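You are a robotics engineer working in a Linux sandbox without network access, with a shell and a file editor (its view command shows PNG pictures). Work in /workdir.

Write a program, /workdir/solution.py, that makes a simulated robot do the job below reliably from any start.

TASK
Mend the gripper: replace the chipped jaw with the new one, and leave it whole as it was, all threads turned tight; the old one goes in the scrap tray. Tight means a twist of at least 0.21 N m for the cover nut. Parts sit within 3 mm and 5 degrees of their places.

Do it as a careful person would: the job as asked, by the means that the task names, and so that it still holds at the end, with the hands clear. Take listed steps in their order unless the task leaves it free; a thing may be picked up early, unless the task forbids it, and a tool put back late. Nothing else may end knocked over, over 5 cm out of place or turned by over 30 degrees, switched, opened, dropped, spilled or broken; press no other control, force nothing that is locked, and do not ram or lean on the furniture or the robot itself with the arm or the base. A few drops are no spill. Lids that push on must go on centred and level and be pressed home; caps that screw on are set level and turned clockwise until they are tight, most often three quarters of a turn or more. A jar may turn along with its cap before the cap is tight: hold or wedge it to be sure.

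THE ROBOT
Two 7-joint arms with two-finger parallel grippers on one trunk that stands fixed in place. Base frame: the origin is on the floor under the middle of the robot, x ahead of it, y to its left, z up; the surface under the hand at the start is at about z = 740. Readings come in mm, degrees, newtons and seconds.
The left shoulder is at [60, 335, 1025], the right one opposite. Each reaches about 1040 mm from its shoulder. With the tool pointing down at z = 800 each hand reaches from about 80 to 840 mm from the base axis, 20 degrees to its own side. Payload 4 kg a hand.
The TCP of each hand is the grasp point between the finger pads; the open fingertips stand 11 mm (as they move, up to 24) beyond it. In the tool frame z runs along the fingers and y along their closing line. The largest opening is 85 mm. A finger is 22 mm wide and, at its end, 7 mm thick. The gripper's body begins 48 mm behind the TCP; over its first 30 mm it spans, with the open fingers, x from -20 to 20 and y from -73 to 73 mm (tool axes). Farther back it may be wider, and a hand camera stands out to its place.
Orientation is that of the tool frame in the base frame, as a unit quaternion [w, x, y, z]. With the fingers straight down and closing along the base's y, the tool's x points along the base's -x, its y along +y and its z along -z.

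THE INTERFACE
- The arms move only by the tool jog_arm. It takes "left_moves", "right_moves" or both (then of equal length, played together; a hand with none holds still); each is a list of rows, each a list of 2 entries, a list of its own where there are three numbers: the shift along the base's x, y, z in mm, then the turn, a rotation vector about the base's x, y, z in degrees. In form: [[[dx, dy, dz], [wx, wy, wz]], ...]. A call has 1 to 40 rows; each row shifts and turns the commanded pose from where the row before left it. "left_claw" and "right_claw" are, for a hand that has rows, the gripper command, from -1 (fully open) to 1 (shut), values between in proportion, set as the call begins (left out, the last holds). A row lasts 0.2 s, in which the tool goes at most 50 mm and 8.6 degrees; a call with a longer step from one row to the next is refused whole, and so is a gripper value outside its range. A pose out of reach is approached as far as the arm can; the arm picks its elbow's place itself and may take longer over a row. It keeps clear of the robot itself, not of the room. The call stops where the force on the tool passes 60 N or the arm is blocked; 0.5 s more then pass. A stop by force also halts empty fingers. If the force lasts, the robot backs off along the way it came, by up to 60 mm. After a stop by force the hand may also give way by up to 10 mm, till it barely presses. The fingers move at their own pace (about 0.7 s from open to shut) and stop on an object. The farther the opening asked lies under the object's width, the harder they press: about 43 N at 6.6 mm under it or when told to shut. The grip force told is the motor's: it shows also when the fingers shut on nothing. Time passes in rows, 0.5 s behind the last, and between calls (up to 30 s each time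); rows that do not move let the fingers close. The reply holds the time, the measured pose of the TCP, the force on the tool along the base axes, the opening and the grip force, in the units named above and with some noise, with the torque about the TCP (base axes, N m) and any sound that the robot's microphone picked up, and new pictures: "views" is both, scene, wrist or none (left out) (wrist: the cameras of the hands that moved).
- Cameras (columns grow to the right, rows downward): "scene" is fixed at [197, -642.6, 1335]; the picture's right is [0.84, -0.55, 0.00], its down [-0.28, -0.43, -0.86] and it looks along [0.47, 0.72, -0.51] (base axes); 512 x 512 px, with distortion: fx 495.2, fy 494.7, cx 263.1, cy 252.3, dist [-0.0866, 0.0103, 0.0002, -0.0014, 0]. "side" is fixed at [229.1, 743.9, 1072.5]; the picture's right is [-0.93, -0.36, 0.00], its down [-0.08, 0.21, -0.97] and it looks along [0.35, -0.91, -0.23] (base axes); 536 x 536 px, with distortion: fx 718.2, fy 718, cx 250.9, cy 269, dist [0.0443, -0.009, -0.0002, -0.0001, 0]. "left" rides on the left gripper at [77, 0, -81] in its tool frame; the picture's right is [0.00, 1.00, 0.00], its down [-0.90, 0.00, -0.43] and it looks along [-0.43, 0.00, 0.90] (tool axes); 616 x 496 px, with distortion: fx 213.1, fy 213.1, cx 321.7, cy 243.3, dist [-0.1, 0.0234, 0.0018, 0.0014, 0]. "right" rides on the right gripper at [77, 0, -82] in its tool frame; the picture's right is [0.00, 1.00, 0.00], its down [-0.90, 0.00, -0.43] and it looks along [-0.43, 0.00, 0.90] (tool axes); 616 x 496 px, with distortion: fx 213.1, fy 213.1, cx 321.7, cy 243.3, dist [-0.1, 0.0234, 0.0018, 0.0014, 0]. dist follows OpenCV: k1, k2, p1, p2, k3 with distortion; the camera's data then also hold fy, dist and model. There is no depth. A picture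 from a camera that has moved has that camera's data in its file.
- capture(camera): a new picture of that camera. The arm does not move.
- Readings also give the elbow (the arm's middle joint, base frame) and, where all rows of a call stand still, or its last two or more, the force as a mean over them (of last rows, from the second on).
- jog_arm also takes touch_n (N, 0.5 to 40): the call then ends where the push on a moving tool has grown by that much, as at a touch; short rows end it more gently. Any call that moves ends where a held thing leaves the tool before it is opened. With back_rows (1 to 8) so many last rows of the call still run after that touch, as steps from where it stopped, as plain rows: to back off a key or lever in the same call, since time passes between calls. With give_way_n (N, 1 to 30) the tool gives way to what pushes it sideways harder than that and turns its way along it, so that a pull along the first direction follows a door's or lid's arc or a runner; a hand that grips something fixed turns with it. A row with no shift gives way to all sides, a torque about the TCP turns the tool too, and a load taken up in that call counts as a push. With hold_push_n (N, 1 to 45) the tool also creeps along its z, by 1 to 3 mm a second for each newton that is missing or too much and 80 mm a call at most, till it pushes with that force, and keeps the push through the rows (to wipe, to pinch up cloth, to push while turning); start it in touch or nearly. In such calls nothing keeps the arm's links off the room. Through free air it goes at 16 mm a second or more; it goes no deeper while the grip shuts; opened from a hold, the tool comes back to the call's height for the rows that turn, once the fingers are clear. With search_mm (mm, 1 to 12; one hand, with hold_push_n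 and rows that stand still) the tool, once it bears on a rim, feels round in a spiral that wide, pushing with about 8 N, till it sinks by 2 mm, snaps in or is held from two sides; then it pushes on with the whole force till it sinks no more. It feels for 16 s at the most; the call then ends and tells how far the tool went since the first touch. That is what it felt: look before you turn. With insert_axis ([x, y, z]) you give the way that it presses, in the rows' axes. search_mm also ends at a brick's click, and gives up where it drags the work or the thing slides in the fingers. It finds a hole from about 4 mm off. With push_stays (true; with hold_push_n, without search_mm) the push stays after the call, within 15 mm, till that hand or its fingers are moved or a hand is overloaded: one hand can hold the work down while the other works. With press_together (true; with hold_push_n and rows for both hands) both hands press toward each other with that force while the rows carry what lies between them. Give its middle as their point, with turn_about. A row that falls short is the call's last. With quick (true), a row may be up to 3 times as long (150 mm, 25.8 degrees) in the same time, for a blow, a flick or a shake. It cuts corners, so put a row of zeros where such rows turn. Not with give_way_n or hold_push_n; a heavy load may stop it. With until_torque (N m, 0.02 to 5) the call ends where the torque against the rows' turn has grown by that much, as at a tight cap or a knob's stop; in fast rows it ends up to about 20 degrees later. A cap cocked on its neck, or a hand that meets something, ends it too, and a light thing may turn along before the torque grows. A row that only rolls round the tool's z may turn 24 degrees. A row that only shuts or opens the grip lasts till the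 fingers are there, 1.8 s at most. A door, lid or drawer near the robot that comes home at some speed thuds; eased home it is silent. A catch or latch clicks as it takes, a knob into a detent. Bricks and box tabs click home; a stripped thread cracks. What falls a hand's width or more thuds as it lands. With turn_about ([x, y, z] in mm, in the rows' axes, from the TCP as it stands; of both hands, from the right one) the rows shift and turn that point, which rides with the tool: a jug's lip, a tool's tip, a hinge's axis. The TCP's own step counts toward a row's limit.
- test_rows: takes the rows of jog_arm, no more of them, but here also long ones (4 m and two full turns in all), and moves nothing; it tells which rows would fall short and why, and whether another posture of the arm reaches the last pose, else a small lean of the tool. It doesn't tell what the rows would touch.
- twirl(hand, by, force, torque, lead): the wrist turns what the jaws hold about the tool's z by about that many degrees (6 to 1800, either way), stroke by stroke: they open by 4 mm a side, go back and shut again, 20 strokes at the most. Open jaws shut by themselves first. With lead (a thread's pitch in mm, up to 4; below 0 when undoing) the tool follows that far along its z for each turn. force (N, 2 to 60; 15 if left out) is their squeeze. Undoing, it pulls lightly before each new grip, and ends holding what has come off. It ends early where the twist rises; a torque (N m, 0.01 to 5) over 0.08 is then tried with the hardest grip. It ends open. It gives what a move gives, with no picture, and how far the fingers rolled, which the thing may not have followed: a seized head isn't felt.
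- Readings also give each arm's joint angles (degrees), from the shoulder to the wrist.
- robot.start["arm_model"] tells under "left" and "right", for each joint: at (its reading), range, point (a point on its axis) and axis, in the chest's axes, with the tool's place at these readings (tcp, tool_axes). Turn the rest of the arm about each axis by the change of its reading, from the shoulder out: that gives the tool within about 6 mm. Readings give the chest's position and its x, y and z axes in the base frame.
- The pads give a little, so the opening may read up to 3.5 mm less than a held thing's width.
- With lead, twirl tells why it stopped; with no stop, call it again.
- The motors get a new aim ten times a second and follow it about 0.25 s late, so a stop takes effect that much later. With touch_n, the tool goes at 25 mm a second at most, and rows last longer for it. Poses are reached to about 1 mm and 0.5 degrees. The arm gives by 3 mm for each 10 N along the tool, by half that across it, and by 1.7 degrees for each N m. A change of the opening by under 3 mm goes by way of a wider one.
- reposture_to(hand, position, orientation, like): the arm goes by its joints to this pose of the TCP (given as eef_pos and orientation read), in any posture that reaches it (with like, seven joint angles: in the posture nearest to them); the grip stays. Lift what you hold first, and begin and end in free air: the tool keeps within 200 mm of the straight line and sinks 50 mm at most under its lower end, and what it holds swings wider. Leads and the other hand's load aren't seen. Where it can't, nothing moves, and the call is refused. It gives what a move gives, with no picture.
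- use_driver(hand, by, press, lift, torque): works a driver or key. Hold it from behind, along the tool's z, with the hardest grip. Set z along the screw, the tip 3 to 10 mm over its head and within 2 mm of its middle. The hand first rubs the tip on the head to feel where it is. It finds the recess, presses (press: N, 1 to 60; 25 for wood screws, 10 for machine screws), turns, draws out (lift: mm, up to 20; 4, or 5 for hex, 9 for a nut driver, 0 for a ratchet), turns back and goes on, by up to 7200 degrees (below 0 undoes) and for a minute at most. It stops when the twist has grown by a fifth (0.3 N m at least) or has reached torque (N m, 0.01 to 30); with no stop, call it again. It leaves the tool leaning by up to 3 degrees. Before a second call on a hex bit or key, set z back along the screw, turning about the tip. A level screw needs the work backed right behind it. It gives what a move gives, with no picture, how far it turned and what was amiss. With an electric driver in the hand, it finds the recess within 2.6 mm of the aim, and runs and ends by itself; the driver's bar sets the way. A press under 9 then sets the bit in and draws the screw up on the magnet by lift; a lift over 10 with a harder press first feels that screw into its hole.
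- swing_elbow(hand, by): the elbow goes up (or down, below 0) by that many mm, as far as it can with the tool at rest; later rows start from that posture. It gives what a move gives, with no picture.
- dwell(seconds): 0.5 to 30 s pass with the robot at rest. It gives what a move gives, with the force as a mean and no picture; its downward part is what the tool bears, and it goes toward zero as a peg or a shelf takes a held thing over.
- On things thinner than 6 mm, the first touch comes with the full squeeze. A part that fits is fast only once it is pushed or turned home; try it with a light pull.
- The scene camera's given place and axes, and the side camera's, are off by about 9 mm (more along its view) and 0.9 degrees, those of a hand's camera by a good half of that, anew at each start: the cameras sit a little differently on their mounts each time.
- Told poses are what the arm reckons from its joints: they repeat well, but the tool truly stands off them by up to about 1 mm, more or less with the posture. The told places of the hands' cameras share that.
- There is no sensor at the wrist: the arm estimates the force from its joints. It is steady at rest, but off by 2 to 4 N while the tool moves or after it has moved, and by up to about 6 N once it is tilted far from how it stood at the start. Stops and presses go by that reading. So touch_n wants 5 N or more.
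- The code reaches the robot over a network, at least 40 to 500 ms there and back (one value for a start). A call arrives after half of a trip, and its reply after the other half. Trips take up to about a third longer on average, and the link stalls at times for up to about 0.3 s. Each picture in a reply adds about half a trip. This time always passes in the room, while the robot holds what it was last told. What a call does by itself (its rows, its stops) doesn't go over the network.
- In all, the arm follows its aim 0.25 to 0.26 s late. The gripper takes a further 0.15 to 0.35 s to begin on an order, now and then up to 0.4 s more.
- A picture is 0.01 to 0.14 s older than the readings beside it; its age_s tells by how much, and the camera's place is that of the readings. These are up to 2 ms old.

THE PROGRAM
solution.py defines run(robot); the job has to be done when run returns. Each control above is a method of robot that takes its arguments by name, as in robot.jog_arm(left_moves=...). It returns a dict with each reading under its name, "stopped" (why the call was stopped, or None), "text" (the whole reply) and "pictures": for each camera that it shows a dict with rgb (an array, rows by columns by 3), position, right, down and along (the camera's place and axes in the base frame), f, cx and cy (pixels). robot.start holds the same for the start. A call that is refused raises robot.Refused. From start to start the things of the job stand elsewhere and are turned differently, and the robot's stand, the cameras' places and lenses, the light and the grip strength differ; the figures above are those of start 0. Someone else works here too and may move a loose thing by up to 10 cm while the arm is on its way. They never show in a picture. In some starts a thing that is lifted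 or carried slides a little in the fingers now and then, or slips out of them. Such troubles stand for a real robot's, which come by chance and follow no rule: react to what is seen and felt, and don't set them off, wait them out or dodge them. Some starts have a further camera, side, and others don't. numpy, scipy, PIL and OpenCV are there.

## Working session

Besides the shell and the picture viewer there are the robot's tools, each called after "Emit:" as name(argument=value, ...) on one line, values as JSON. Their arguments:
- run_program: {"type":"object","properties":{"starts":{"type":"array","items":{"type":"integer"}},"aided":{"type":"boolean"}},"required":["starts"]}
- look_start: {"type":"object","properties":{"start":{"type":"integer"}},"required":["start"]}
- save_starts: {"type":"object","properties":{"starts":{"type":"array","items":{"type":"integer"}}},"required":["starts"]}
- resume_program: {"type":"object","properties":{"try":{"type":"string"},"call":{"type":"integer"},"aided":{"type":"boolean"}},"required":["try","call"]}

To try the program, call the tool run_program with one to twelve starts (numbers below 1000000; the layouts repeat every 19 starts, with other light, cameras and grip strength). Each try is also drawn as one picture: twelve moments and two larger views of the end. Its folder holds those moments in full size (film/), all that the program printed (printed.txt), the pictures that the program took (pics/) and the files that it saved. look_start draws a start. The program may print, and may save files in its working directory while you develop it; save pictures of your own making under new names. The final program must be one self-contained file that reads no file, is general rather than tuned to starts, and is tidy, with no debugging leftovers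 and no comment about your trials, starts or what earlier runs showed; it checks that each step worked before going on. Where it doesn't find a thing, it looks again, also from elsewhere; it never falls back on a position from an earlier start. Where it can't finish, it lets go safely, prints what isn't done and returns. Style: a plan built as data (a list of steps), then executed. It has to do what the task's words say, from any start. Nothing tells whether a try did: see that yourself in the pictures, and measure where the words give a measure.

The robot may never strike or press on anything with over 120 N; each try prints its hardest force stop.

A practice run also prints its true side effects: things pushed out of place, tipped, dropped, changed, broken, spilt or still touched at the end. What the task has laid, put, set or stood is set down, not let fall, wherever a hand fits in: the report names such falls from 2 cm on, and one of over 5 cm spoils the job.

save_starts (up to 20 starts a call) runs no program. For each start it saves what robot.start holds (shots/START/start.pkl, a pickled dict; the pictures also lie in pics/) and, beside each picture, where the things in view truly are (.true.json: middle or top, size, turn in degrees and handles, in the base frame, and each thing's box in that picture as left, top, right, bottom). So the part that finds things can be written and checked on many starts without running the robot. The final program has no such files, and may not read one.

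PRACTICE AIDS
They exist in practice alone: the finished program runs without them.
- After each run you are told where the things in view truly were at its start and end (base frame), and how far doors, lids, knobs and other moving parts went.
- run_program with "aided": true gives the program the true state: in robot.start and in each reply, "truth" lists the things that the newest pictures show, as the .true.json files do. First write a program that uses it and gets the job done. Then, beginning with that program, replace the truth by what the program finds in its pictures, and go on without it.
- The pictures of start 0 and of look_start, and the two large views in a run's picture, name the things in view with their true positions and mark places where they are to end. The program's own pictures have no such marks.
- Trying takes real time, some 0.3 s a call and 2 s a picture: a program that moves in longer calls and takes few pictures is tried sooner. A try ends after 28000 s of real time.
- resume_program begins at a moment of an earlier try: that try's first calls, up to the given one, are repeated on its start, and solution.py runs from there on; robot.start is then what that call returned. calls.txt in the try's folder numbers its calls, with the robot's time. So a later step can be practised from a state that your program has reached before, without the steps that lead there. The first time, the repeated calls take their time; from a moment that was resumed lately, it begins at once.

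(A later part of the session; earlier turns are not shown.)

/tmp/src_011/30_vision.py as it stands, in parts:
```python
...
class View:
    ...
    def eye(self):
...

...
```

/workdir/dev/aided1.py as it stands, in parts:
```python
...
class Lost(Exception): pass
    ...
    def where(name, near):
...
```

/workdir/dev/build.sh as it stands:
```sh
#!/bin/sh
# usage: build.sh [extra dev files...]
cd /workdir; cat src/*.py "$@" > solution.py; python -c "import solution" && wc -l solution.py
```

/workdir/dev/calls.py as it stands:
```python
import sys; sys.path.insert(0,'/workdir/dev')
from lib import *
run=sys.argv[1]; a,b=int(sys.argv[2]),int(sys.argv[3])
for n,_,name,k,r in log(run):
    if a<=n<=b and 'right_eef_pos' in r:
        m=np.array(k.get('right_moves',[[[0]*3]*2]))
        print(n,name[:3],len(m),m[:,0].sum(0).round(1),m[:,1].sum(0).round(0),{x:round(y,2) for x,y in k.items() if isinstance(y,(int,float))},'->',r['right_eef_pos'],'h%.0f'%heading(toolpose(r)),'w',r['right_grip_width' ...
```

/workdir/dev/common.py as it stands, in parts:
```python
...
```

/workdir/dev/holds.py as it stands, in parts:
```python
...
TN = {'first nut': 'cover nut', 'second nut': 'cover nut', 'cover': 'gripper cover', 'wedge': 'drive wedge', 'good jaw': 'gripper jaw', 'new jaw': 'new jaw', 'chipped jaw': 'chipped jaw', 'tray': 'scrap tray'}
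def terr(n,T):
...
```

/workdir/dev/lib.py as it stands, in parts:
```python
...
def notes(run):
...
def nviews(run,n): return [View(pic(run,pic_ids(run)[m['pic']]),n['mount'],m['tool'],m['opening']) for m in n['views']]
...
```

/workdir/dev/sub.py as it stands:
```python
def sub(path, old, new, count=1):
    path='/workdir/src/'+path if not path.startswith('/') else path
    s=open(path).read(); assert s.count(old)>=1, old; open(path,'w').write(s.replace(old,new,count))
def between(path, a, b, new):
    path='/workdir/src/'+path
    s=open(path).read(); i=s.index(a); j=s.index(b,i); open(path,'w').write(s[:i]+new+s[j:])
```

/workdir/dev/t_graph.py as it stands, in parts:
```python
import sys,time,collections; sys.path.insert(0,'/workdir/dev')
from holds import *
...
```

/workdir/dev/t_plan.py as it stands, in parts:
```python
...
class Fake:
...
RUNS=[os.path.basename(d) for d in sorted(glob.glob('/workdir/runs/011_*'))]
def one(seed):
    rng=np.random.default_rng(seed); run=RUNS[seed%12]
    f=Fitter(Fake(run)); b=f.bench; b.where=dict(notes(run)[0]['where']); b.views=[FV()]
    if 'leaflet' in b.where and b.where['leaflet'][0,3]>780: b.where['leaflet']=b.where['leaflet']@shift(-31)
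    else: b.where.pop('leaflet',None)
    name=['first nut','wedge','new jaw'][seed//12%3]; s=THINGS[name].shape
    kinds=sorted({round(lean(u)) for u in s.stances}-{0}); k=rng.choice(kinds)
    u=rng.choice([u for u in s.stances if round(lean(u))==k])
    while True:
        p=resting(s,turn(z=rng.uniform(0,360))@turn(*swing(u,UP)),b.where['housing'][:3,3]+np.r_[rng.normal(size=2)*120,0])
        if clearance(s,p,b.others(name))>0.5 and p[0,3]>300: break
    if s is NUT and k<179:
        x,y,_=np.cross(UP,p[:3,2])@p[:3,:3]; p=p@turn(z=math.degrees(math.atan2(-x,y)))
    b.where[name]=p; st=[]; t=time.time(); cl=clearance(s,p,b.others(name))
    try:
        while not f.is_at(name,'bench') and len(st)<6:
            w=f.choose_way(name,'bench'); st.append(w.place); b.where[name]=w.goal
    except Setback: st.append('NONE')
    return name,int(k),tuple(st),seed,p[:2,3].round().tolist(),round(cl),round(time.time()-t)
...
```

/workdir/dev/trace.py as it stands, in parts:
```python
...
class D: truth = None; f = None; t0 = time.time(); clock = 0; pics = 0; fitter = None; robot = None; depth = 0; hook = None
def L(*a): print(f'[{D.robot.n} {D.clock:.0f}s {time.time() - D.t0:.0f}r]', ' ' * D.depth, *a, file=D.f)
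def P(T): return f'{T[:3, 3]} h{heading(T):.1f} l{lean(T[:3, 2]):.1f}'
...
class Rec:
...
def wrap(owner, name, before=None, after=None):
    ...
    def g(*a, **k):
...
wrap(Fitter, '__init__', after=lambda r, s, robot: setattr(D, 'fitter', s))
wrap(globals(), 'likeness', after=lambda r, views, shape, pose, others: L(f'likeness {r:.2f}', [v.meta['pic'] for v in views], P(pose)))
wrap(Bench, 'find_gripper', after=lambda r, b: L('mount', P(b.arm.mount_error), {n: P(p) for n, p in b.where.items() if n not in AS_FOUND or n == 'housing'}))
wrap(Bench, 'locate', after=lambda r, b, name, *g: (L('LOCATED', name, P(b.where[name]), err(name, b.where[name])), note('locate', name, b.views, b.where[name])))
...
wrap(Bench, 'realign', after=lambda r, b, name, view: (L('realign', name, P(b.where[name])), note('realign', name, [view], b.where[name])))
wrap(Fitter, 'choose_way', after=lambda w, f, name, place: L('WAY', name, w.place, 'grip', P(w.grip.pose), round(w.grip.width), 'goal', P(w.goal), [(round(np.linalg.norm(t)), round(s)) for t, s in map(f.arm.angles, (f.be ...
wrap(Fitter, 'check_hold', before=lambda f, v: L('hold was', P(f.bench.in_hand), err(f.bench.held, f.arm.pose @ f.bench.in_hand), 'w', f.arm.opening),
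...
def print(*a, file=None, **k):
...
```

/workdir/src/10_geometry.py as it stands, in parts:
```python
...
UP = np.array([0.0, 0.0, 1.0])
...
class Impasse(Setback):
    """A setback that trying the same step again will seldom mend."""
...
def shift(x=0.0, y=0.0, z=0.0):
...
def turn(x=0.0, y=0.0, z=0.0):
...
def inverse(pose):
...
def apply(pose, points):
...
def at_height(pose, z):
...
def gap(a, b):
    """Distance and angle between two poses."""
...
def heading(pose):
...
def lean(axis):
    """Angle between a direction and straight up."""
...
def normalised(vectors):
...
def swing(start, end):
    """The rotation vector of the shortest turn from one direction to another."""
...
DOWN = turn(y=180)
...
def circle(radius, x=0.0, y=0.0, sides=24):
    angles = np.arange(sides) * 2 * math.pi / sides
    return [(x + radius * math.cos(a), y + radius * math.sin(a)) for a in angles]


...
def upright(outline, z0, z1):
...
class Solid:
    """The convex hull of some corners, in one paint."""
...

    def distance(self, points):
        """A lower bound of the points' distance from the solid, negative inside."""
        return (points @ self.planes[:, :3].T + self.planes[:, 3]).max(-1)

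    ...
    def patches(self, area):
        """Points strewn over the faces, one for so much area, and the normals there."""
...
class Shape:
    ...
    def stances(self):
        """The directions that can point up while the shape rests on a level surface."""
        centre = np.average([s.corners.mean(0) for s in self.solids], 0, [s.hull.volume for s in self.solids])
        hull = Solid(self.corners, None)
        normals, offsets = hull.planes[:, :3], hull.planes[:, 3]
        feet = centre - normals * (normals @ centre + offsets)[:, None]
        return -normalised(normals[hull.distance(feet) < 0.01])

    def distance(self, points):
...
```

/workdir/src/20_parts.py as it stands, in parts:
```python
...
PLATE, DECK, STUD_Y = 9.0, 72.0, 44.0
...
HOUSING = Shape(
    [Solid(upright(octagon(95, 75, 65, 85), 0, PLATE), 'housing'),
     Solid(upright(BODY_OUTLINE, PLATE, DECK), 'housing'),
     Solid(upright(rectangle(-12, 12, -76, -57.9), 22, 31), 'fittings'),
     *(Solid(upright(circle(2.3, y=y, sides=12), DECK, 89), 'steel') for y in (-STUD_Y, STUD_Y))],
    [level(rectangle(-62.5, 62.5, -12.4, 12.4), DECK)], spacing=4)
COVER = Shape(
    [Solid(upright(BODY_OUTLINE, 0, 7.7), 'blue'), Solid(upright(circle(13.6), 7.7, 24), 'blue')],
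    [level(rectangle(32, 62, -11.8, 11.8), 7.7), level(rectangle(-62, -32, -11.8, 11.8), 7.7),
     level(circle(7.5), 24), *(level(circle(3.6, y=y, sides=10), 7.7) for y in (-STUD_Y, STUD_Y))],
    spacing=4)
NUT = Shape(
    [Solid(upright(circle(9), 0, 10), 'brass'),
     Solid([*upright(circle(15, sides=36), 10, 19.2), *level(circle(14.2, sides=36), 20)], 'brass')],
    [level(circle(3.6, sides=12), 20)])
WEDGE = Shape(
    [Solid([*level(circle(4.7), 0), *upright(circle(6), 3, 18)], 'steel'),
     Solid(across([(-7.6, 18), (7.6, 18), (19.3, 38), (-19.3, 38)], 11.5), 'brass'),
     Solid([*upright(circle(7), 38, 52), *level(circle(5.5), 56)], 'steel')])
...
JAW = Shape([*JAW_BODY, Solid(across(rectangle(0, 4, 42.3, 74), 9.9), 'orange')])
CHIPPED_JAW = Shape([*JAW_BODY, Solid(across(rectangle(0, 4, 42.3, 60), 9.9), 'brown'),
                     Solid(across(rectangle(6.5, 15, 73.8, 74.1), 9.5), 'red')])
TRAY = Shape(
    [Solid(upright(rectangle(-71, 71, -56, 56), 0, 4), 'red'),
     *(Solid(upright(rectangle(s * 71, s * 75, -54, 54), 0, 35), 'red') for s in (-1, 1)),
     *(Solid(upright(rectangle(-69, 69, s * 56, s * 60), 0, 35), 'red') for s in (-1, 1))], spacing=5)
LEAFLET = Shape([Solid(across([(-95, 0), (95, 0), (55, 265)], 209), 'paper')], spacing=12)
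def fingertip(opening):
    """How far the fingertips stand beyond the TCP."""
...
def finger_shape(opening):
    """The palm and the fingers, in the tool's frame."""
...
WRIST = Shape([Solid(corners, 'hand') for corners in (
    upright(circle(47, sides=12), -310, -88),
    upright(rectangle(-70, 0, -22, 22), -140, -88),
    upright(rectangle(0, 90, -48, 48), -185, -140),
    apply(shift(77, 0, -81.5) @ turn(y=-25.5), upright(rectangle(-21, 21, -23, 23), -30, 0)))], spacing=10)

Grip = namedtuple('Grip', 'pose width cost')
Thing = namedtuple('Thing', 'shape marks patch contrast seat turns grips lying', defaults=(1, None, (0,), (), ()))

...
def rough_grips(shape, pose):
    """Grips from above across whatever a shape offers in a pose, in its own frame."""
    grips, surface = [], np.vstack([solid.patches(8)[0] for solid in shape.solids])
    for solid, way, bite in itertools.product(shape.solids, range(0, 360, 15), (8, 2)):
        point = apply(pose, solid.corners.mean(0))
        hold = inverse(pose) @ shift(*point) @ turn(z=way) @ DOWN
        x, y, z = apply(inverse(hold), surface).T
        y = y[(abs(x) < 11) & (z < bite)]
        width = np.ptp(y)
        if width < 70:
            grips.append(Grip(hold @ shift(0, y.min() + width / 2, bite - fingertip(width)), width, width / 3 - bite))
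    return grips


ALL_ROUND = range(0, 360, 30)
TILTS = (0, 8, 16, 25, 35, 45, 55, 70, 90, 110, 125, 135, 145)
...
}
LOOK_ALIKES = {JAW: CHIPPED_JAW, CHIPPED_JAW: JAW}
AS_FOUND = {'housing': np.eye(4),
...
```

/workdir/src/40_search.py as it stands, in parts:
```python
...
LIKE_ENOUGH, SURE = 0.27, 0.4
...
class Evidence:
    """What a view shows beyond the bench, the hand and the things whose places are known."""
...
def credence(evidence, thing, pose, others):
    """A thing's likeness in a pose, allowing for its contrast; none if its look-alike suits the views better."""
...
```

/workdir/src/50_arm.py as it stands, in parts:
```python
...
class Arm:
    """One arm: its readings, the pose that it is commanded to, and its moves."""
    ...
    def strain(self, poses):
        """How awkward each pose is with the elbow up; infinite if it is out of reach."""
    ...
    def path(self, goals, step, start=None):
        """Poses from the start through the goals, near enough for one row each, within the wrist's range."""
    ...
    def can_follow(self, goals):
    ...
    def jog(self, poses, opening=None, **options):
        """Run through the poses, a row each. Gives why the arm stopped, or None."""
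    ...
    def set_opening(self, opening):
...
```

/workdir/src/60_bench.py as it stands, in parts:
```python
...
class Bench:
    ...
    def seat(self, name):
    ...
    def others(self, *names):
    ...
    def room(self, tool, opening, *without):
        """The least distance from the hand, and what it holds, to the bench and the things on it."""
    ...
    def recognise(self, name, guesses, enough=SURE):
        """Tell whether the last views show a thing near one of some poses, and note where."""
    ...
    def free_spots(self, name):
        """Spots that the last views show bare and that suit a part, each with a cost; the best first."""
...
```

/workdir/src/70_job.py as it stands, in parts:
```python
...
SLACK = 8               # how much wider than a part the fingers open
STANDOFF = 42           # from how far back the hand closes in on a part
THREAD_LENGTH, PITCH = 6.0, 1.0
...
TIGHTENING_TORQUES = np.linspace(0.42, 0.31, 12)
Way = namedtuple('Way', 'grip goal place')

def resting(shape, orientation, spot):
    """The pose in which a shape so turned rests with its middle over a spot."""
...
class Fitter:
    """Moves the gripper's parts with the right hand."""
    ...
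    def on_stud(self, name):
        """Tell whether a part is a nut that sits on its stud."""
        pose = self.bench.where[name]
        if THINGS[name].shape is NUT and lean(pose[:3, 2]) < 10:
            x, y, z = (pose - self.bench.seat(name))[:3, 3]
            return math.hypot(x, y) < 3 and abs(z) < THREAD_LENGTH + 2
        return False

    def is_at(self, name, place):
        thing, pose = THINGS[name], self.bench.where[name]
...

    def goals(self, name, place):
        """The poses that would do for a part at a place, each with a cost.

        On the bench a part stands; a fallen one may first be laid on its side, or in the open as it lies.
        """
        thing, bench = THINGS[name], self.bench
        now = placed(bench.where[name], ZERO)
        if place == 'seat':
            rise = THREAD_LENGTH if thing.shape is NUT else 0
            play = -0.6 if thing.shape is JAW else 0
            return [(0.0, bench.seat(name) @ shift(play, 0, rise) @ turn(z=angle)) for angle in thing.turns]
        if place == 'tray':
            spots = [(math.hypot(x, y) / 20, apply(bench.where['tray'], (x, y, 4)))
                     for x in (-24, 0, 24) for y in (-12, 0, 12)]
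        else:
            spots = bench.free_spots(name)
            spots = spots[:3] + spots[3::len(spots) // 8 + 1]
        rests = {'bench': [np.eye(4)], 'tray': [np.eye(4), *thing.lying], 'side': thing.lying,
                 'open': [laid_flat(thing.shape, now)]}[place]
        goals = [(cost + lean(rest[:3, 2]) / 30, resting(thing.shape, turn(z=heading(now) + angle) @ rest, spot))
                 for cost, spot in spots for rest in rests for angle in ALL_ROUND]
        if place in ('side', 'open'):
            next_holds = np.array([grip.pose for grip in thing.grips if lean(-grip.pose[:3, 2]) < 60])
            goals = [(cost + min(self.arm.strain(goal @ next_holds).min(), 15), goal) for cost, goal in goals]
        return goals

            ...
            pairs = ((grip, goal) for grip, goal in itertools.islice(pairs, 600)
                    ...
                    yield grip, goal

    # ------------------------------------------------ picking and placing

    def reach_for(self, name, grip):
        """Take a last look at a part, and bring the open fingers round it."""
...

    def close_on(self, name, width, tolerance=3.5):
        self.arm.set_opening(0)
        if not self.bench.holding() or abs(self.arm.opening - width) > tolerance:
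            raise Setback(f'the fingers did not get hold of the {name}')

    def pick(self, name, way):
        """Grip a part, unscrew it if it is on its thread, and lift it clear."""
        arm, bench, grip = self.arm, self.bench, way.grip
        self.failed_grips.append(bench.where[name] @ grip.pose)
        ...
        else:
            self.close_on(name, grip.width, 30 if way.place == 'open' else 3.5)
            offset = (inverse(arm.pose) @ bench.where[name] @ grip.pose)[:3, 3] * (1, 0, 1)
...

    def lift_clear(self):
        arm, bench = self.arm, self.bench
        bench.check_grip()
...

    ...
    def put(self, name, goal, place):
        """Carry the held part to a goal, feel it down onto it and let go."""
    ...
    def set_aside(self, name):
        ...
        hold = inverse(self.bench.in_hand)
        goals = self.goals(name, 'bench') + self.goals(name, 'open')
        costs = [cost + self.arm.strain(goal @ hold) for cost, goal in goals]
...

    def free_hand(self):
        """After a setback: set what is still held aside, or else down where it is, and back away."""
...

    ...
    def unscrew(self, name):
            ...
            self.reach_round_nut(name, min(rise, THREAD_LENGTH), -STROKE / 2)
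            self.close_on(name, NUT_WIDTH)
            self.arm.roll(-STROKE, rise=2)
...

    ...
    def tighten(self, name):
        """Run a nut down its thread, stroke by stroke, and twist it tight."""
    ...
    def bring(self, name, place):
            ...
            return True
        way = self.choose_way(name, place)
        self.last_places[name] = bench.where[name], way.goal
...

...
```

```bash
cd /workdir && cat > /tmp/e5.py <<'E'
import sys; sys.path.insert(0,'/workdir/dev')
from sub import *
sub('10_geometry.py',"angles = np.arange(sides) * 2","angles = (np.arange(sides) + 0.5) * 2")
sub('20_parts.py',"upright(circle(9), 0, 10)","upright(circle(9, sides=36), 0, 10)")
between('20_parts.py',"Thing = namedtuple","LOOK_ALIKES",'''Thing = namedtuple('Thing', 'shape marks patch contrast seat turns grips', defaults=(1, None, (0,), ()))


def grips_on(point, width, bites, headings, tilts, cost=0.0):
    """Tool poses in a part's frame: the pads on a point, the fingertips a bite beyond it.

    Leaning fingers may also be set aside, to keep their lower corner off the bench.
    """
    return [Grip(shift(*point) @ turn(z=way) @ turn(y=tilt) @ DOWN @ shift(aside, 0, bite - fingertip(width)),
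                 width, cost + abs(tilt) / 20 + bites[0] - bite + abs(aside) / 3)
            for bite in bites for way in headings for tilt in sorted({*tilts, *(-t for t in tilts)})
            for aside in ((0, -6.5, 6.5) if abs(tilt) > 30 else (0,))]


def rough_grips(shape, pose):
    """Grips from above across whatever a shape offers in a pose, in its own frame."""
    grips, surface = [], np.vstack([solid.patches(8)[0] for solid in shape.solids])
    for solid, way, tilt, bite in itertools.product(shape.solids, range(0, 360, 15), range(-45, 46, 15), (8, 2, -2)):
        point = apply(pose, solid.corners.mean(0))
        hold = inverse(pose) @ shift(*point) @ turn(z=way) @ turn(y=tilt) @ DOWN
        x, y, z = apply(inverse(hold), surface).T
        y = y[(abs(x) < 11) & (z < bite)]
        if len(y) > 40 and (width := np.ptp(y)) < 70:
            grips.append(Grip(hold @ shift(0, y.min() + width / 2, bite - fingertip(width)), width, width / 3 - bite))
    return grips


ALL_ROUND = range(0, 360, 30)
TILTS = (0, 8, 16, 25, 35, 45, 50, 55, 70, 90, 110, 125, 135, 145)
NUT_WIDTH = 29
TURNING_GRIPS = grips_on((0, 0, 15), NUT_WIDTH, [4.5], ALL_ROUND, [0])
NUT_GRIPS = grips_on((0, 0, 15), NUT_WIDTH, (7, 4, 0.5), ALL_ROUND, TILTS)
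COVER_GRIPS = grips_on((0, 0, 17), 26.5, (7, 5, 3), np.arange(22.5, 360, 45), TILTS[:8])
WEDGE_GRIPS = (grips_on((0, 0, 50), 14, (9, 6, 3), ALL_ROUND, TILTS)
               + grips_on((0, 0, 30), 23, (10, 5), (0, 180), TILTS[4:], cost=-3))
JAW_GRIPS = (grips_on((12, 0, 48), 20, (13, 8, 3), (0, 180), TILTS)
             + grips_on((11, 0, 46), 22, (6, 2), (90, 270), TILTS[4:]))

# Each thing's shape, the paints that give it away, how wide a patch of them is and how well its edges show;
# for a part also its seat in the gripper, the turns that leave it the same and the ways to hold it.
JAW_SEAT = shift(35, 0, 52)
THINGS = {
    'housing': Thing(HOUSING, ['housing'], 60),
    'tray': Thing(TRAY, ['red'], 60, 0.7),
    'leaflet': Thing(LEAFLET, ['paper'], 80),
    'first nut': Thing(NUT, ['brass'], 20, 1, shift(0, -STUD_Y, 80), ALL_ROUND, NUT_GRIPS),
    'second nut': Thing(NUT, ['brass'], 20, 1, shift(0, STUD_Y, 80), ALL_ROUND, NUT_GRIPS),
    'cover': Thing(COVER, ['blue'], 60, 1, shift(z=DECK), (0, 180), COVER_GRIPS),
    'wedge': Thing(WEDGE, ['brass'], 20, 1, shift(z=34), (0, 180), WEDGE_GRIPS),
    'good jaw': Thing(JAW, ['orange', 'lit steel'], 12, 1, turn(z=180) @ JAW_SEAT, (0,), JAW_GRIPS),
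    'new jaw': Thing(JAW, ['orange', 'lit steel'], 12, 1, JAW_SEAT, (0,), JAW_GRIPS),
    'chipped jaw': Thing(CHIPPED_JAW, ['red', 'lit steel'], 12, 0.85, JAW_SEAT, (0,), JAW_GRIPS),
}
''')
open('/workdir/src/20_parts.py','a').write('''
Rest = namedtuple('Rest', 'orientation onward_grips')


@functools.cache
def rests_of(name):
    """The ways in which a part can be set down: standing, then one regrip from standing, then two."""
    shape, grips = THINGS[name].shape, THINGS[name].grips
    hands = np.array([apply(grip.pose, [*finger_shape(round(grip.width)).corners, *WRIST.corners]) for grip in grips])
    axes = np.array([grip.pose[:3, 2] for grip in grips])

    def usable(up):
        return ((hands @ up).min(1) > (shape.corners @ up).min() + 0.5) & (axes @ up < -0.55)

    levels, leading_on = [[Rest(np.eye(4), ())]], usable(UP)
    ups = [up for up in shape.stances if abs(up[0] * up[1]) < 0.01 and lean(up) > 1]
    for _ in range(2):
        shared = [(up, usable(up) & leading_on) for up in ups]
        levels.append([Rest(turn(*swing(up, UP)), list(itertools.compress(grips, both)))
                       for up, both in shared if both.any()])
        leading_on = np.any([leading_on, *(usable(up) for up, both in shared if both.any())], 0)
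        ups = [up for up, both in shared if not both.any()]
    return levels


''')
between('70_job.py',"    def goals(","    # ------------------------------------------------ picking",'''    def seat_goals(self, name):
        thing = THINGS[name]
        rise = THREAD_LENGTH if thing.shape is NUT else 0
        play = -0.6 if thing.shape is JAW else 0
        return [Goal(self.bench.seat(name) @ shift(play, 0, rise) @ turn(z=angle), 'seat') for angle in thing.turns]

    def goals(self, name, place, rests):
        """The goals that set a part down in the tray or on the bench in one of these ways."""
        bench = self.bench
        if place == 'tray':
            spots = [(math.hypot(x, y) / 20, apply(bench.where['tray'], (x, y, 4)))
                     for x in (-24, 0, 24) for y in (-12, 0, 12)]
        else:
            spots = bench.free_spots(name)
            spots = spots[:3] + spots[3::len(spots) // 8 + 1]
        turns = [turn(z=heading(bench.where[name]) + angle) for angle in ALL_ROUND]
        return [Goal(resting(THINGS[name].shape, turned @ rest.orientation, spot), place,
                     cost + lean(rest.orientation[:3, 2]) / 30, rest.onward_grips)
                for cost, spot in spots for rest in rests for turned in turns]

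    def options(self, name, place):
        """Sets of grips and goals for a part: its place itself, then ever smaller steps toward standing it up."""
        thing, pose, levels = THINGS[name], self.bench.where[name], rests_of(name)
        on_stud = self.on_stud(name)
        if place == 'seat' and (on_stud or lean(pose[:3, 2]) < 1):
            yield TURNING_GRIPS if thing.shape is NUT else thing.grips, self.seat_goals(name)
        if place == 'tray':
            yield thing.grips, self.goals(name, 'tray', levels[0] + levels[1])
        for rests in levels:
            yield TURNING_GRIPS if on_stud else thing.grips, self.goals(name, 'bench', rests)
        yield rough_grips(thing.shape, pose), self.goals(name, 'bench', [self.nearest_rest(name)])

    def nearest_rest(self, name):
        up = self.bench.where[name][2, :3]
        return max(itertools.chain(*rests_of(name)), key=lambda rest: rest.orientation[2, :3] @ up)

    def choose_way(self, name, place):
        for grips, goals in self.options(name, place):
            for way in self.ways(name, grips, goals):
                return way
        raise Impasse(f'the hand finds no way to take the {name}')

    def room_to_grip(self, pose, grip, *without):
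        return min(self.bench.room(pose @ grip.pose @ shift(z=-back), grip.width + SLACK, *without)
                   for back in (0, 15, STANDOFF))

    def ways(self, name, grips, goals):
        """The pairs of a grip and a goal that the hand has room for and the arm can follow, the easiest first."""
        arm, pose = self.arm, self.bench.where[name]
        grips = [grip for grip in grips if np.isfinite(arm.strain(pose @ grip.pose))]
        if not (grips and goals):
            return

        @functools.cache
        def room_to_pick(i):
            return self.room_to_grip(pose, grips[i])

        @functools.cache
        def leads_on(j):
            there, onward_grips = goals[j].pose, goals[j].onward_grips
            return not onward_grips or any(arm.strain(there @ grip.pose) < 6.5
                                           and self.room_to_grip(there, grip, name) > 0.5 for grip in onward_grips)

        holds = np.array([grip.pose for grip in grips])
        costs = np.array([goal.cost + gap(pose, goal.pose)[1] / 90 + arm.strain(goal.pose @ holds) for goal in goals])
        costs += arm.strain(pose @ holds) + [grip.cost for grip in grips]
        for failed in self.failed_grips:
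            costs += [3 * np.less(gap(tool, failed), (12, 12)).all() for tool in pose @ holds]
        hands = hand_corners(grips)
        over_bench = np.array([(hands @ goal.pose[2, :3]).min(1) + goal.pose[2, 3] - self.bench.z for goal in goals])
        for margin in (2.0, 0.3):
            fitting = np.isfinite(costs) & (over_bench > margin)
            pairs = ((grips[i], goals[j]) for j, i in np.argwhere(fitting)[np.argsort(costs[fitting])]
                     if room_to_pick(i) > margin and leads_on(j))
            pairs = (pair for pair in itertools.islice(pairs, 600) if self.room_to_grip(pair[1].pose, pair[0], name) > 0.3)
            for grip, goal in itertools.islice(pairs, 40):
                start, end = pose @ grip.pose, goal.pose @ grip.pose
                top = max(start[2, 3], end[2, 3]) + (30 if THINGS[name].shape is NUT else 75)
                if arm.can_follow([start @ shift(z=-STANDOFF), start, at_height(start, top), at_height(end, top), end]):
                    yield grip, goal

''')
sub('20_parts.py','''    hands = np.array([apply(grip.pose, [*finger_shape(round(grip.width)).corners, *WRIST.corners]) for grip in grips])
    axes = np.array([grip.pose[:3, 2] for grip in grips])
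''','''    hands, axes = hand_corners(grips), np.array([grip.pose[:3, 2] for grip in grips])
''')
sub('20_parts.py','''ALL_ROUND = range''','''def hand_corners(grips):
    """For each grip, the corners of the hand in the part's frame."""
    return np.array([apply(grip.pose, np.vstack([finger_shape(round(grip.width)).corners, WRIST.corners]))
                     for grip in grips])


ALL_ROUND = range''')
sub('20_parts.py',"Grip = namedtuple('Grip', 'pose width cost')","Grip = namedtuple('Grip', 'pose width cost tolerance', defaults=(3.5,))")
sub('20_parts.py','''            grips.append(Grip(hold @ shift(0, y.min() + width / 2, bite - fingertip(width)), width, width / 3 - bite))
''','''            hold = hold @ shift(0, y.min() + width / 2, bite - fingertip(width))
            grips.append(Grip(hold, width, cost=width / 3 - bite, tolerance=width))
''')
sub('70_job.py',"Way = namedtuple('Way', 'grip goal place')","Goal = namedtuple('Goal', 'pose place cost onward_grips', defaults=(0.0, ()))")
sub('70_job.py',"def pick(self, name, way):","def pick(self, name, grip):")
sub('70_job.py',"arm, bench, grip = self.arm, self.bench, way.grip","arm, bench = self.arm, self.bench")
sub('70_job.py',"self.close_on(name, grip.width, 30 if way.place == 'open' else 3.5)","self.close_on(name, grip)")
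sub('70_job.py',"self.close_on(name, NUT_WIDTH)","self.close_on(name, TURNING_GRIPS[0])",2)
sub('70_job.py',"def close_on(self, name, width, tolerance=3.5):","def close_on(self, name, grip):")
sub('70_job.py',"abs(self.arm.opening - width) > tolerance","abs(self.arm.opening - grip.width) > grip.tolerance")
between('70_job.py',"        way = self.choose_way(name, place)","        return False\n\n    def inspect",'''        grip, goal = self.choose_way(name, place)
        self.last_places[name] = bench.where[name], goal.pose
        if needs_turning and self.on_stud(name):
            self.reach_for(name, grip)
            self.tighten(name)
        else:
            self.pick(name, grip)
            self.put(name, goal.pose, goal.place)
''')
between('70_job.py',"        goals = self.goals(name, 'bench') + self.goals(name, 'open')","    def free_hand",'''        goals = self.goals(name, 'bench', [*rests_of(name)[0], self.nearest_rest(name)])
        costs = [goal.cost + self.arm.strain(goal.pose @ hold) for goal in goals]
        if np.isfinite(costs).any():
            self.lift_clear()
            self.put(name, goals[np.argmin(costs)].pose, 'bench')

''')
sub('/workdir/dev/t_plan.py',"w=f.choose_way(name,'bench'); st.append(w.place); b.where[name]=w.goal","g,w=f.choose_way(name,'bench'); st.append(str(round(lean(w.pose[:3,2])))+'r'*int(g.tolerance>4)); b.where[name]=w.pose")
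sub('/workdir/dev/trace.py',"""L('WAY', name, w.place, 'grip', P(w.grip.pose), round(w.grip.width), 'goal', P(w.goal), [(round(np.linalg.norm(t)), round(s)) for t, s in map(f.arm.angles, (f.bench.where[name] @ w.grip.pose, w.goal @ w.grip.pose))]""","""L('WAY', name, w[1].place, 'grip', P(w[0].pose), round(w[0].width), 'rough' * int(w[0].tolerance > 4), 'goal', P(w[1].pose), [(round(np.linalg.norm(t)), round(s)) for t, s in map(f.arm.angles, (f.bench.where[name] @ w[0].pose, w[1].pose @ w[0].pose))]""")
E
python /tmp/e5.py; dev/build.sh; python dev/t_graph.py; time python dev/t_plan.py 288
```

```text
1575 solution.py
first nut 59 0 n 112 best room 11.2 min tilt 34.0
first nut 90 0 n 32 best room 6.8 min tilt 45.0
first nut 90 59 n 110 best room 12.7 min tilt 20.0
first nut 180 0 n 0 best room None min tilt None
first nut 180 59 n 0 best room None min tilt None
first nut 180 90 n 4 best room 1.5 min tilt 45.0
wedge 65 0 n 454 best room 21.7 min tilt 35.0
wedge 69 0 n 445 best room 18.3 min tilt 35.0
wedge 69 65 n 503 best room 14.1 min tilt 28.0
wedge 90 0 n 28 best room 6.5 min tilt 45.0
wedge 90 65 n 40 best room 6.5 min tilt 52.0
wedge 90 69 n 0 best room -0.2 min tilt None
wedge 128 0 n 0 best room None min tilt None
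wedge 128 65 n 19 best room 3.7 min tilt 38.0
wedge 128 69 n 46 best room 9.9 min tilt 38.0
wedge 128 90 n 0 best room -5.9 min tilt None
wedge 133 0 n 0 best room None min tilt None
wedge 133 65 n 17 best room 4.5 min tilt 43.0
wedge 133 69 n 25 best room 5.9 min tilt 41.0
wedge 133 90 n 0 best room -2.2 min tilt None
wedge 133 128 n 52 best room 9.1 min tilt 21.0
wedge 180 0 n 0 best room None min tilt None
wedge 180 65 n 0 best room -10.1 min tilt None
wedge 180 69 n 0 best room -0.2 min tilt 66.0
wedge 180 90 n 0 best room -1.0 min tilt None
wedge 180 128 n 35 best room 15.0 min tilt 35.0
wedge 180 133 n 37 best room 9.1 min tilt 35.0
new jaw 92 0 n 21 best room 6.5 min tilt 47.0
new jaw 100 0 n 11 best room 4.9 min tilt 50.0
new jaw 100 92 n 0 best room None min tilt None
new jaw 110 0 n 17 best room 14.8 min tilt 55.0
new jaw 110 92 n 0 best room None min tilt None
new jaw 110 100 n 0 best room None min tilt None
new jaw 180 0 n 0 best room None min tilt None
new jaw 180 92 n 13 best room 6.7 min tilt 45.0
new jaw 180 100 n 14 best room 5.6 min tilt 45.0
new jaw 180 110 n 47 best room 14.4 min tilt 35.0
('first nut', 59, ('0',)) 27 
('first nut', 59, ('90', '0')) 2 
('first nut', 59, ('NONE',)) 1 [(219, [704.0, 320.0], 8)]
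('first nut', 90, ('0',)) 13 
('first nut', 90, ('59', '0')) 2 
('first nut', 90, ('90', '0')) 15 
('first nut', 90, ('90r', '0')) 1 
('first nut', 180, ('180', '90', '0')) 8 
('first nut', 180, ('90', '0')) 27 
('new jaw', 92, ('0',)) 12 
('new jaw', 92, ('92', '0')) 5 
('new jaw', 92, ('92r', '0')) 3 
('new jaw', 100, ('0',)) 9 
('new jaw', 100, ('100', '0')) 11 
('new jaw', 100, ('100r', '0')) 2 
('new jaw', 110, ('0',)) 12 
('new jaw', 110, ('180', '100', '0')) 4 
('new jaw', 110, ('180', '92', '0')) 9 
('new jaw', 110, ('NONE',)) 2 [(248, [486.0, -53.0], 8), (281, [560.0, 181.0], 21)]
('new jaw', 180, ('100', '0')) 3 
('new jaw', 180, ('180', '100', '0')) 1 
('new jaw', 180, ('180', '92', '0')) 1 
('new jaw', 180, ('180r', '180r', '92', '0')) 1 [(245, [843.0, 126.0], 46)]
('new jaw', 180, ('180r', '92', '0')) 3 
('new jaw', 180, ('92', '0')) 18 
('wedge', 65, ('0',)) 12 
('wedge', 65, ('69', '0')) 2 
('wedge', 69, ('0',)) 9 
('wedge', 69, ('69', '0')) 2 
('wedge', 69, ('NONE',)) 1 [(275, [1005.0, -8.0], 41)]
('wedge', 90, ('0',)) 3 
('wedge', 90, ('90', '0')) 7 
('wedge', 90, ('90r', '0')) 2 
('wedge', 128, ('128', '69', '0')) 2 
('wedge', 128, ('128r', '69', '0')) 3 
('wedge', 128, ('69', '0')) 18 
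('wedge', 133, ('128', '69', '0')) 3 
('wedge', 133, ('128r', '69', '0')) 3 
('wedge', 133, ('69', '0')) 10 
('wedge', 180, ('128', '69', '0')) 11 
('wedge', 180, ('128r', '69', '0')) 7 
('wedge', 180, ('NONE',)) 1 [(269, [958.0, 171.0], 48)]
12
real	3m26.390s
user	6m48.833s
sys	0m0.454s
```

```bash
cd /workdir && cat > /tmp/t.py <<'E'
import sys; sys.path.insert(0,'/workdir/dev')
from t_plan import *
for n in ('first nut','wedge','new jaw','chipped jaw','cover'):
    print(n,[[(round(lean(r.orientation[:3,2])),len(r.onward_grips)) for r in l] for l in rests_of(n)])
f=Fitter(Fake(RUNS[0]))
for r in rests_of('new jaw')[1]:
    print(round(lean(r.orientation[:3,2])))
    for x in (300,400,500,600,700):
        print(x,[min(f.arm.strain(resting(JAW,turn(z=a)@r.orientation,np.array([x,y,740]))@g.pose) for a in ALL_ROUND for g in r.onward_grips).round(1).item() for y in (-500,-400,-300,-200,-100,0,100,200)])
E
python /tmp/t.py
```

```text
first nut [[(0, 0)], [(90, 36), (59, 122), (90, 36), (59, 122), (59, 122), (90, 36), (59, 122), (90, 36)], [(180, 12)]]
wedge [[(0, 0)], [(69, 428), (90, 28), (90, 28), (69, 428)], [(128, 34), (128, 34)]]
new jaw [[(0, 0)], [(110, 8), (92, 18), (92, 18), (100, 9)], [(180, 87)]]
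chipped jaw [[(0, 0)], [(92, 18), (92, 18), (100, 9)], [(178, 36), (180, 40)]]
cover [[(0, 0)], [(90, 72), (90, 72), (90, 72), (90, 72)], []]
110
300 [inf, inf, inf, inf, inf, inf, 8.6, 7.6]
400 [inf, inf, inf, inf, inf, 8.8, 8.0, 7.3]
500 [8.9, 9.1, 9.2, 9.0, 8.5, 8.0, 7.7, 7.1]
600 [7.8, 8.1, 8.2, 7.9, 7.6, 7.2, 7.1, 7.2]
700 [7.3, 7.2, 7.2, 7.3, 7.2, 7.0, 6.7, 6.4]
92
300 [3.7, 3.7, 3.7, 3.7, 3.7, 3.7, 3.7, 3.7]
400 [3.7, 3.7, 3.7, 3.7, 3.7, 3.7, 3.7, 3.7]
500 [3.7, 3.7, 3.7, 3.7, 3.7, 3.7, 3.7, 3.8]
600 [3.7, 3.7, 3.7, 3.7, 3.7, 3.7, 3.8, 3.9]
700 [3.7, 3.7, 3.7, 3.7, 3.8, 3.9, 3.9, 3.7]
92
300 [3.7, 3.7, 3.7, 3.7, 3.7, 3.7, 3.7, 3.7]
400 [3.7, 3.7, 3.7, 3.7, 3.7, 3.7, 3.7, 3.7]
500 [3.7, 3.7, 3.7, 3.7, 3.7, 3.7, 3.7, 3.8]
600 [3.7, 3.7, 3.7, 3.7, 3.7, 3.7, 3.8, 4.1]
700 [3.7, 3.7, 3.7, 3.7, 3.8, 3.9, 4.0, 3.7]
100
300 [4.5, 4.5, 4.5, 4.5, 4.5, 4.5, 4.5, 4.5]
400 [4.5, 4.5, 4.5, 4.5, 4.5, 4.5, 4.5, 4.5]
500 [4.5, 4.5, 4.5, 4.5, 4.5, 4.5, 4.5, 4.5]
600 [4.5, 4.5, 4.5, 4.5, 4.5, 4.5, 4.5, 4.5]
700 [4.5, 4.5, 4.5, 4.5, 4.5, 4.5, 4.6, 4.9]
```

```bash
cd /workdir && cat > /tmp/e6.py <<'E'
import sys; sys.path.insert(0,'/workdir/dev')
from sub import *
between('10_geometry.py','''        """The directions that can point up while''',"    def distance(self, points):\n        return np.min([solid",'''        """The directions that can point up while the shape rests on a level surface, its weight not too high."""
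        centre = np.average([s.corners.mean(0) for s in self.solids], 0, [s.hull.volume for s in self.solids])
        hull = Solid(self.corners, None)
        ups, heights = -hull.planes[:, :3], -hull.planes @ (*centre, 1)
        over_its_face = hull.distance(centre - ups * heights[:, None]) < 0.01
        return normalised(ups[over_its_face & (heights < 1.3 * centre[2])])

''')
s=open('/workdir/src/20_parts.py').read()
s=s[:s.index("Rest = namedtuple")]+'''Rest = namedtuple('Rest', 'orientation regrips onward_grips')


@functools.cache
def rests_of(name):
    """The ways in which a part can be set down, how many regrips each is from standing, and by which grips."""
    shape, grips = THINGS[name].shape, THINGS[name].grips
    hands, axes = hand_corners(grips), np.array([grip.pose[:3, 2] for grip in grips])
    ups = [UP] + [up for up in shape.stances if abs(up[0] * up[1]) < 0.01 and lean(up) > 1]
    usable = [((hands @ up).min(1) > (shape.corners @ up).min() + 0.5) & (axes @ up < -0.55) for up in ups]
    found = {0: (0, ())}
    for regrips in (1, 2):
        leading_on = np.any([usable[i] for i in found], 0)
        for i, both in enumerate(usable & leading_on):
            if both.any():
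                found.setdefault(i, (regrips, list(itertools.compress(grips, both))))
    return [Rest(turn(*swing(up, UP)), *found.get(i, (math.inf, ()))) for i, up in enumerate(ups)]


'''
open('/workdir/src/20_parts.py','w').write(s)
between('70_job.py',"        thing, pose, levels =","    def choose_way",'''        thing, pose, on_stud = THINGS[name], self.bench.where[name], self.on_stud(name)
        standing, lying = ([rest for rest in rests_of(name) if rest.regrips == count] for count in (0, 1))
        as_it_is = [self.nearest_rest(name)]
        if place == 'seat' and (on_stud or lean(pose[:3, 2]) < 1):
            yield TURNING_GRIPS if thing.shape is NUT else thing.grips, self.seat_goals(name)
        if place == 'tray':
            yield thing.grips, self.goals(name, 'tray', standing + lying + as_it_is)
        for rests in (standing, lying, as_it_is):
            yield TURNING_GRIPS if on_stud else thing.grips, self.goals(name, 'bench', rests)
        if not on_stud:
            yield rough_grips(thing.shape, pose), self.goals(name, 'bench', as_it_is)

    def nearest_rest(self, name):
        return max(rests_of(name), key=lambda rest: rest.orientation[2, :3] @ self.bench.where[name][2, :3])

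''')
sub('70_job.py',"[*rests_of(name)[0], self.nearest_rest(name)]","[rests_of(name)[0], self.nearest_rest(name)]")
sub('70_job.py','''            return not onward_grips or any(arm.strain(there @ grip.pose) < 6.5
''','''            return not onward_grips or any(arm.strain(there @ grip.pose) < 8.5
''')
sub('70_job.py','''        return [Goal(resting(THINGS[name].shape, turned @ rest.orientation, spot), place,
                     cost + lean(rest.orientation[:3, 2]) / 30, rest.onward_grips)
                for cost, spot in spots for rest in rests for turned in turns]
''','''        goals = []
        for (cost, spot), rest, turned in itertools.product(spots, rests, turns):
            pose = resting(THINGS[name].shape, turned @ rest.orientation, spot)
            onward_grips = rest.onward_grips if place == 'bench' else ()
            if onward_grips:
                cost += 2 * self.arm.strain(pose @ [grip.pose for grip in onward_grips]).min()
            goals.append(Goal(pose, place, cost + lean(pose[:3, 2]) / 30, onward_grips))
        return [goal for goal in goals if np.isfinite(goal.cost)]
''')
E
python /tmp/e6.py; dev/build.sh; time python dev/t_plan.py 288
```

```text
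1577 solution.py
('first nut', 59, ('0',)) 27 
('first nut', 59, ('59', '0')) 2 
('first nut', 59, ('NONE',)) 1 [(219, [704.0, 320.0], 8)]
('first nut', 90, ('0',)) 13 
('first nut', 90, ('59', '0')) 17 
('first nut', 90, ('90r', '0')) 1 
('first nut', 180, ('180', '90', '0')) 8 
('first nut', 180, ('90', '0')) 27 
('new jaw', 92, ('0',)) 14 
('new jaw', 92, ('92', '0')) 7 
('new jaw', 92, ('92r', '0')) 3 
('new jaw', 92, ('NONE',)) 1 [(247, [843.0, 310.0], 50)]
('new jaw', 100, ('0',)) 16 
('new jaw', 100, ('100', '0')) 19 
('new jaw', 110, ('0',)) 11 
('new jaw', 110, ('110', '0')) 24 
('new jaw', 110, ('110r', '0')) 1 
('wedge', 65, ('0',)) 12 
('wedge', 65, ('69', '0')) 2 
('wedge', 69, ('0',)) 9 
('wedge', 69, ('69', '0')) 2 
('wedge', 69, ('NONE',)) 1 [(275, [1005.0, -8.0], 41)]
('wedge', 90, ('0',)) 3 
('wedge', 90, ('90', '0')) 7 
('wedge', 90, ('90r', '0')) 2 
('wedge', 128, ('128', '69', '0')) 2 
('wedge', 128, ('128r', '69', '0')) 3 
('wedge', 128, ('69', '0')) 18 
('wedge', 133, ('128', '69', '0')) 3 
('wedge', 133, ('128r', '69', '0')) 3 
('wedge', 133, ('69', '0')) 10 
('wedge', 180, ('180', '180', '180', '180', '180', '180')) 11 [(15, [418.0, -163.0], 19), (18, [670.0, -184.0], 11), (20, [756.0, -11.0], 32), (55, [553.0, 74.0], 24), (86, [667.0, -362.0], 25)]
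('wedge', 180, ('180r', '180', '180', '180', '180', '180')) 5 [(13, [705.0, -92.0], 12), (93, [731.0, 25.0], 8), (122, [643.0, -75.0], 9), (159, [683.0, -83.0], 9), (194, [816.0, -322.0], 30)]
('wedge', 180, ('180r', '180r', '180', '180', '180', '180')) 1 [(89, [769.0, -14.0], 28)]
('wedge', 180, ('180r', '180r', '180r', '180r', '180r', '180r')) 1 [(52, [453.0, -131.0], 25)]
('wedge', 180, ('NONE',)) 1 [(269, [958.0, 171.0], 48)]
10
real	3m41.388s
user	7m18.620s
sys	0m0.454s
```

```bash
cd /workdir
cat > dev/t_rec.py <<'E'
import sys; sys.path.insert(0,'/workdir/dev')
from t_plan import *
import lib
def one(run):
    out=[]; f=Fitter(Fake(run)); b=f.bench; rng=np.random.default_rng(0)
    for n in notes(run):
        if n['kind']!='locate' or n['n']>650: continue
        b.where=dict(n['where']); b.where.pop('leaflet',0); b.views=nviews(run,n); name=n['name']
        g=shift(*rng.normal(size=2)*2.5)@n['pose']@turn(z=rng.normal()*3)
        if name=='tray': g=at_height(g,b.z)
        names=[(name,g)]+([(k,b.seat(k)) for k in('good jaw','new jaw')] if name=='cover' and n['n']>300 and f.is_at(name,'seat') else [])
        for k,g in names:
            t=time.time(); ok=b.recognise(k,[g],0); t=time.time()-t
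            c=credence([Evidence(v,b.others(k)) for v in b.views],THINGS[k],b.where[k],b.others(k))
            out.append((TN[k]+'*'*(k!=name),run[9:],n['n'],c,terr(dict(n,name=k),b.where[k]),t))
    return out
if __name__=='__main__':
    runs=[os.path.basename(d) for d in sorted(glob.glob(f'/workdir/runs/{sys.argv[1]}_*'))]
    R=[r for o in Pool(2).map(one,runs,1) for r in o if r[4] is not None]
    for k in sorted({r[0] for r in R}):
        A=[r for r in R if r[0]==k]; E=np.array([r[4] for r in A])
        print(k,len(A),'cred',np.percentile([r[3] for r in A],[0,10,50,100]),'err50',np.median(abs(E),0)[:5],'max',abs(E).max(0)[:5],'t',round(np.mean([r[5] for r in A]),1))
        print('     ',[(r[1],r[2],round(float(r[3]),2),r[4][[0,1,2,3,5]].round(1).tolist()) for r in A if r[3]<.42 or np.abs(r[4][:3]).max()>2.2 or abs(r[4][3])>3][:8])
E
time python dev/t_rec.py 011
```

```text
chipped jaw 24 cred [0.   0.51 0.64 0.73] err50 [0.26 0.36 0.48 0.   0.47] max [ 22.   273.26  48.1    0.09  30.54] t 1.0
      [('6', 391, 0.0, [1.1, -62.2, -0.0, 0.0, 0.0]), ('6', 420, 0.0, [22.0, 273.3, -48.1, 0.0, 0.0])]
cover nut 101 cred [0.43 0.54 0.6  0.7 ] err50 [ 0.37  0.34  0.42  0.   18.99] max [ 1.6   1.36  0.81  0.   89.8 ] t 0.8
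      []
drive wedge 45 cred [0.4  0.51 0.59 0.67] err50 [0.54 0.29 0.42 0.   0.5 ] max [1.82 1.77 0.81 0.   1.29] t 0.9
      [('3', 322, 0.4, [-0.8, 0.5, -0.4, 0.0, 0.0])]
gripper cover 46 cred [0.59 0.6  0.62 0.68] err50 [0.39 0.32 0.42 0.   0.28] max [1.48 1.9  0.81 0.   0.92] t 1.2
      []
gripper jaw 10 cred [0.58 0.67 0.73 0.8 ] err50 [0.34 0.24 0.42 0.   0.22] max [1.12 1.3  0.81 0.   0.45] t 0.9
      []
gripper jaw* 10 cred [0.53 0.61 0.65 0.7 ] err50 [0.37 0.25 0.42 0.   0.2 ] max [0.84 1.06 0.81 0.   0.72] t 0.7
      []
new jaw 23 cred [0.56 0.6  0.69 0.8 ] err50 [0.54 0.39 0.42 0.   0.28] max [1.32 1.38 0.81 0.   1.22] t 0.9
      []
new jaw* 10 cred [0.54 0.6  0.65 0.7 ] err50 [0.57 0.58 0.42 0.   0.41] max [1.47 0.72 0.81 0.   1.75] t 0.7
      []
scrap tray 24 cred [0.48 0.5  0.58 0.67] err50 [0.67 0.35 0.19 0.   0.31] max [1.52 1.83 1.31 2.57 1.63] t 1.5
      []
real	3m50.906s
user	6m56.771s
sys	0m20.467s
```

```bash
cd /workdir && cat > dev/faults.py <<'E'

# ======== development: let parts fall on purpose to practise the recovery
DROP = 0.5
_go = Arm.go; _rng = None; _seen = set()
def _faulty(arm, *goals, step=45, **options):
    global _rng
    _rng = _rng or np.random.default_rng(int(abs(D.robot.start['right_eef_pos'][0] * 10)) + 1)
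    b = D.fitter.bench
    if step == 30 and b.held:
        key = b.held, 'chipped jaw' in D.fitter.last_places
        if key not in _seen:
            _seen.add(key)
            if _rng.random() < DROP:
                poses = arm.path(goals, step); k = int(_rng.integers(0, len(poses) - 1))
                L('INJECT drop', b.held, k, len(poses))
                if k: arm.jog(poses[:k])
                arm.jog(poses[k:], arm.opening + 4); arm.jog([shift(z=25) @ arm.aim]); arm.set_opening(0)
                return
    return _go(arm, *goals, step=step, **options)
Arm.go = _faulty
E
python - <<'E'
import sys; sys.path.insert(0,'/workdir/dev')
from sub import *
sub('/workdir/dev/trace.py',"""wrap(globals(), 'likeness', after=lambda r, views, shape, pose, others: L(f'likeness {r:.2f}', [v.meta['pic'] for v in views], P(pose)))""",
"""wrap(globals(), 'likeness', after=lambda r, views, shape, pose, others: L(f'likeness {r:.2f}', [v.meta['pic'] for v in views], P(pose)))
wrap(globals(), 'credence', after=lambda r, ev, thing, pose, others: r < SURE and L(f'credence {r:.2f}', [e.view.meta['pic'] for e in ev], P(pose)))""")
E
dev/build.sh dev/trace.py dev/faults.py
```

```text
1665 solution.py
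```

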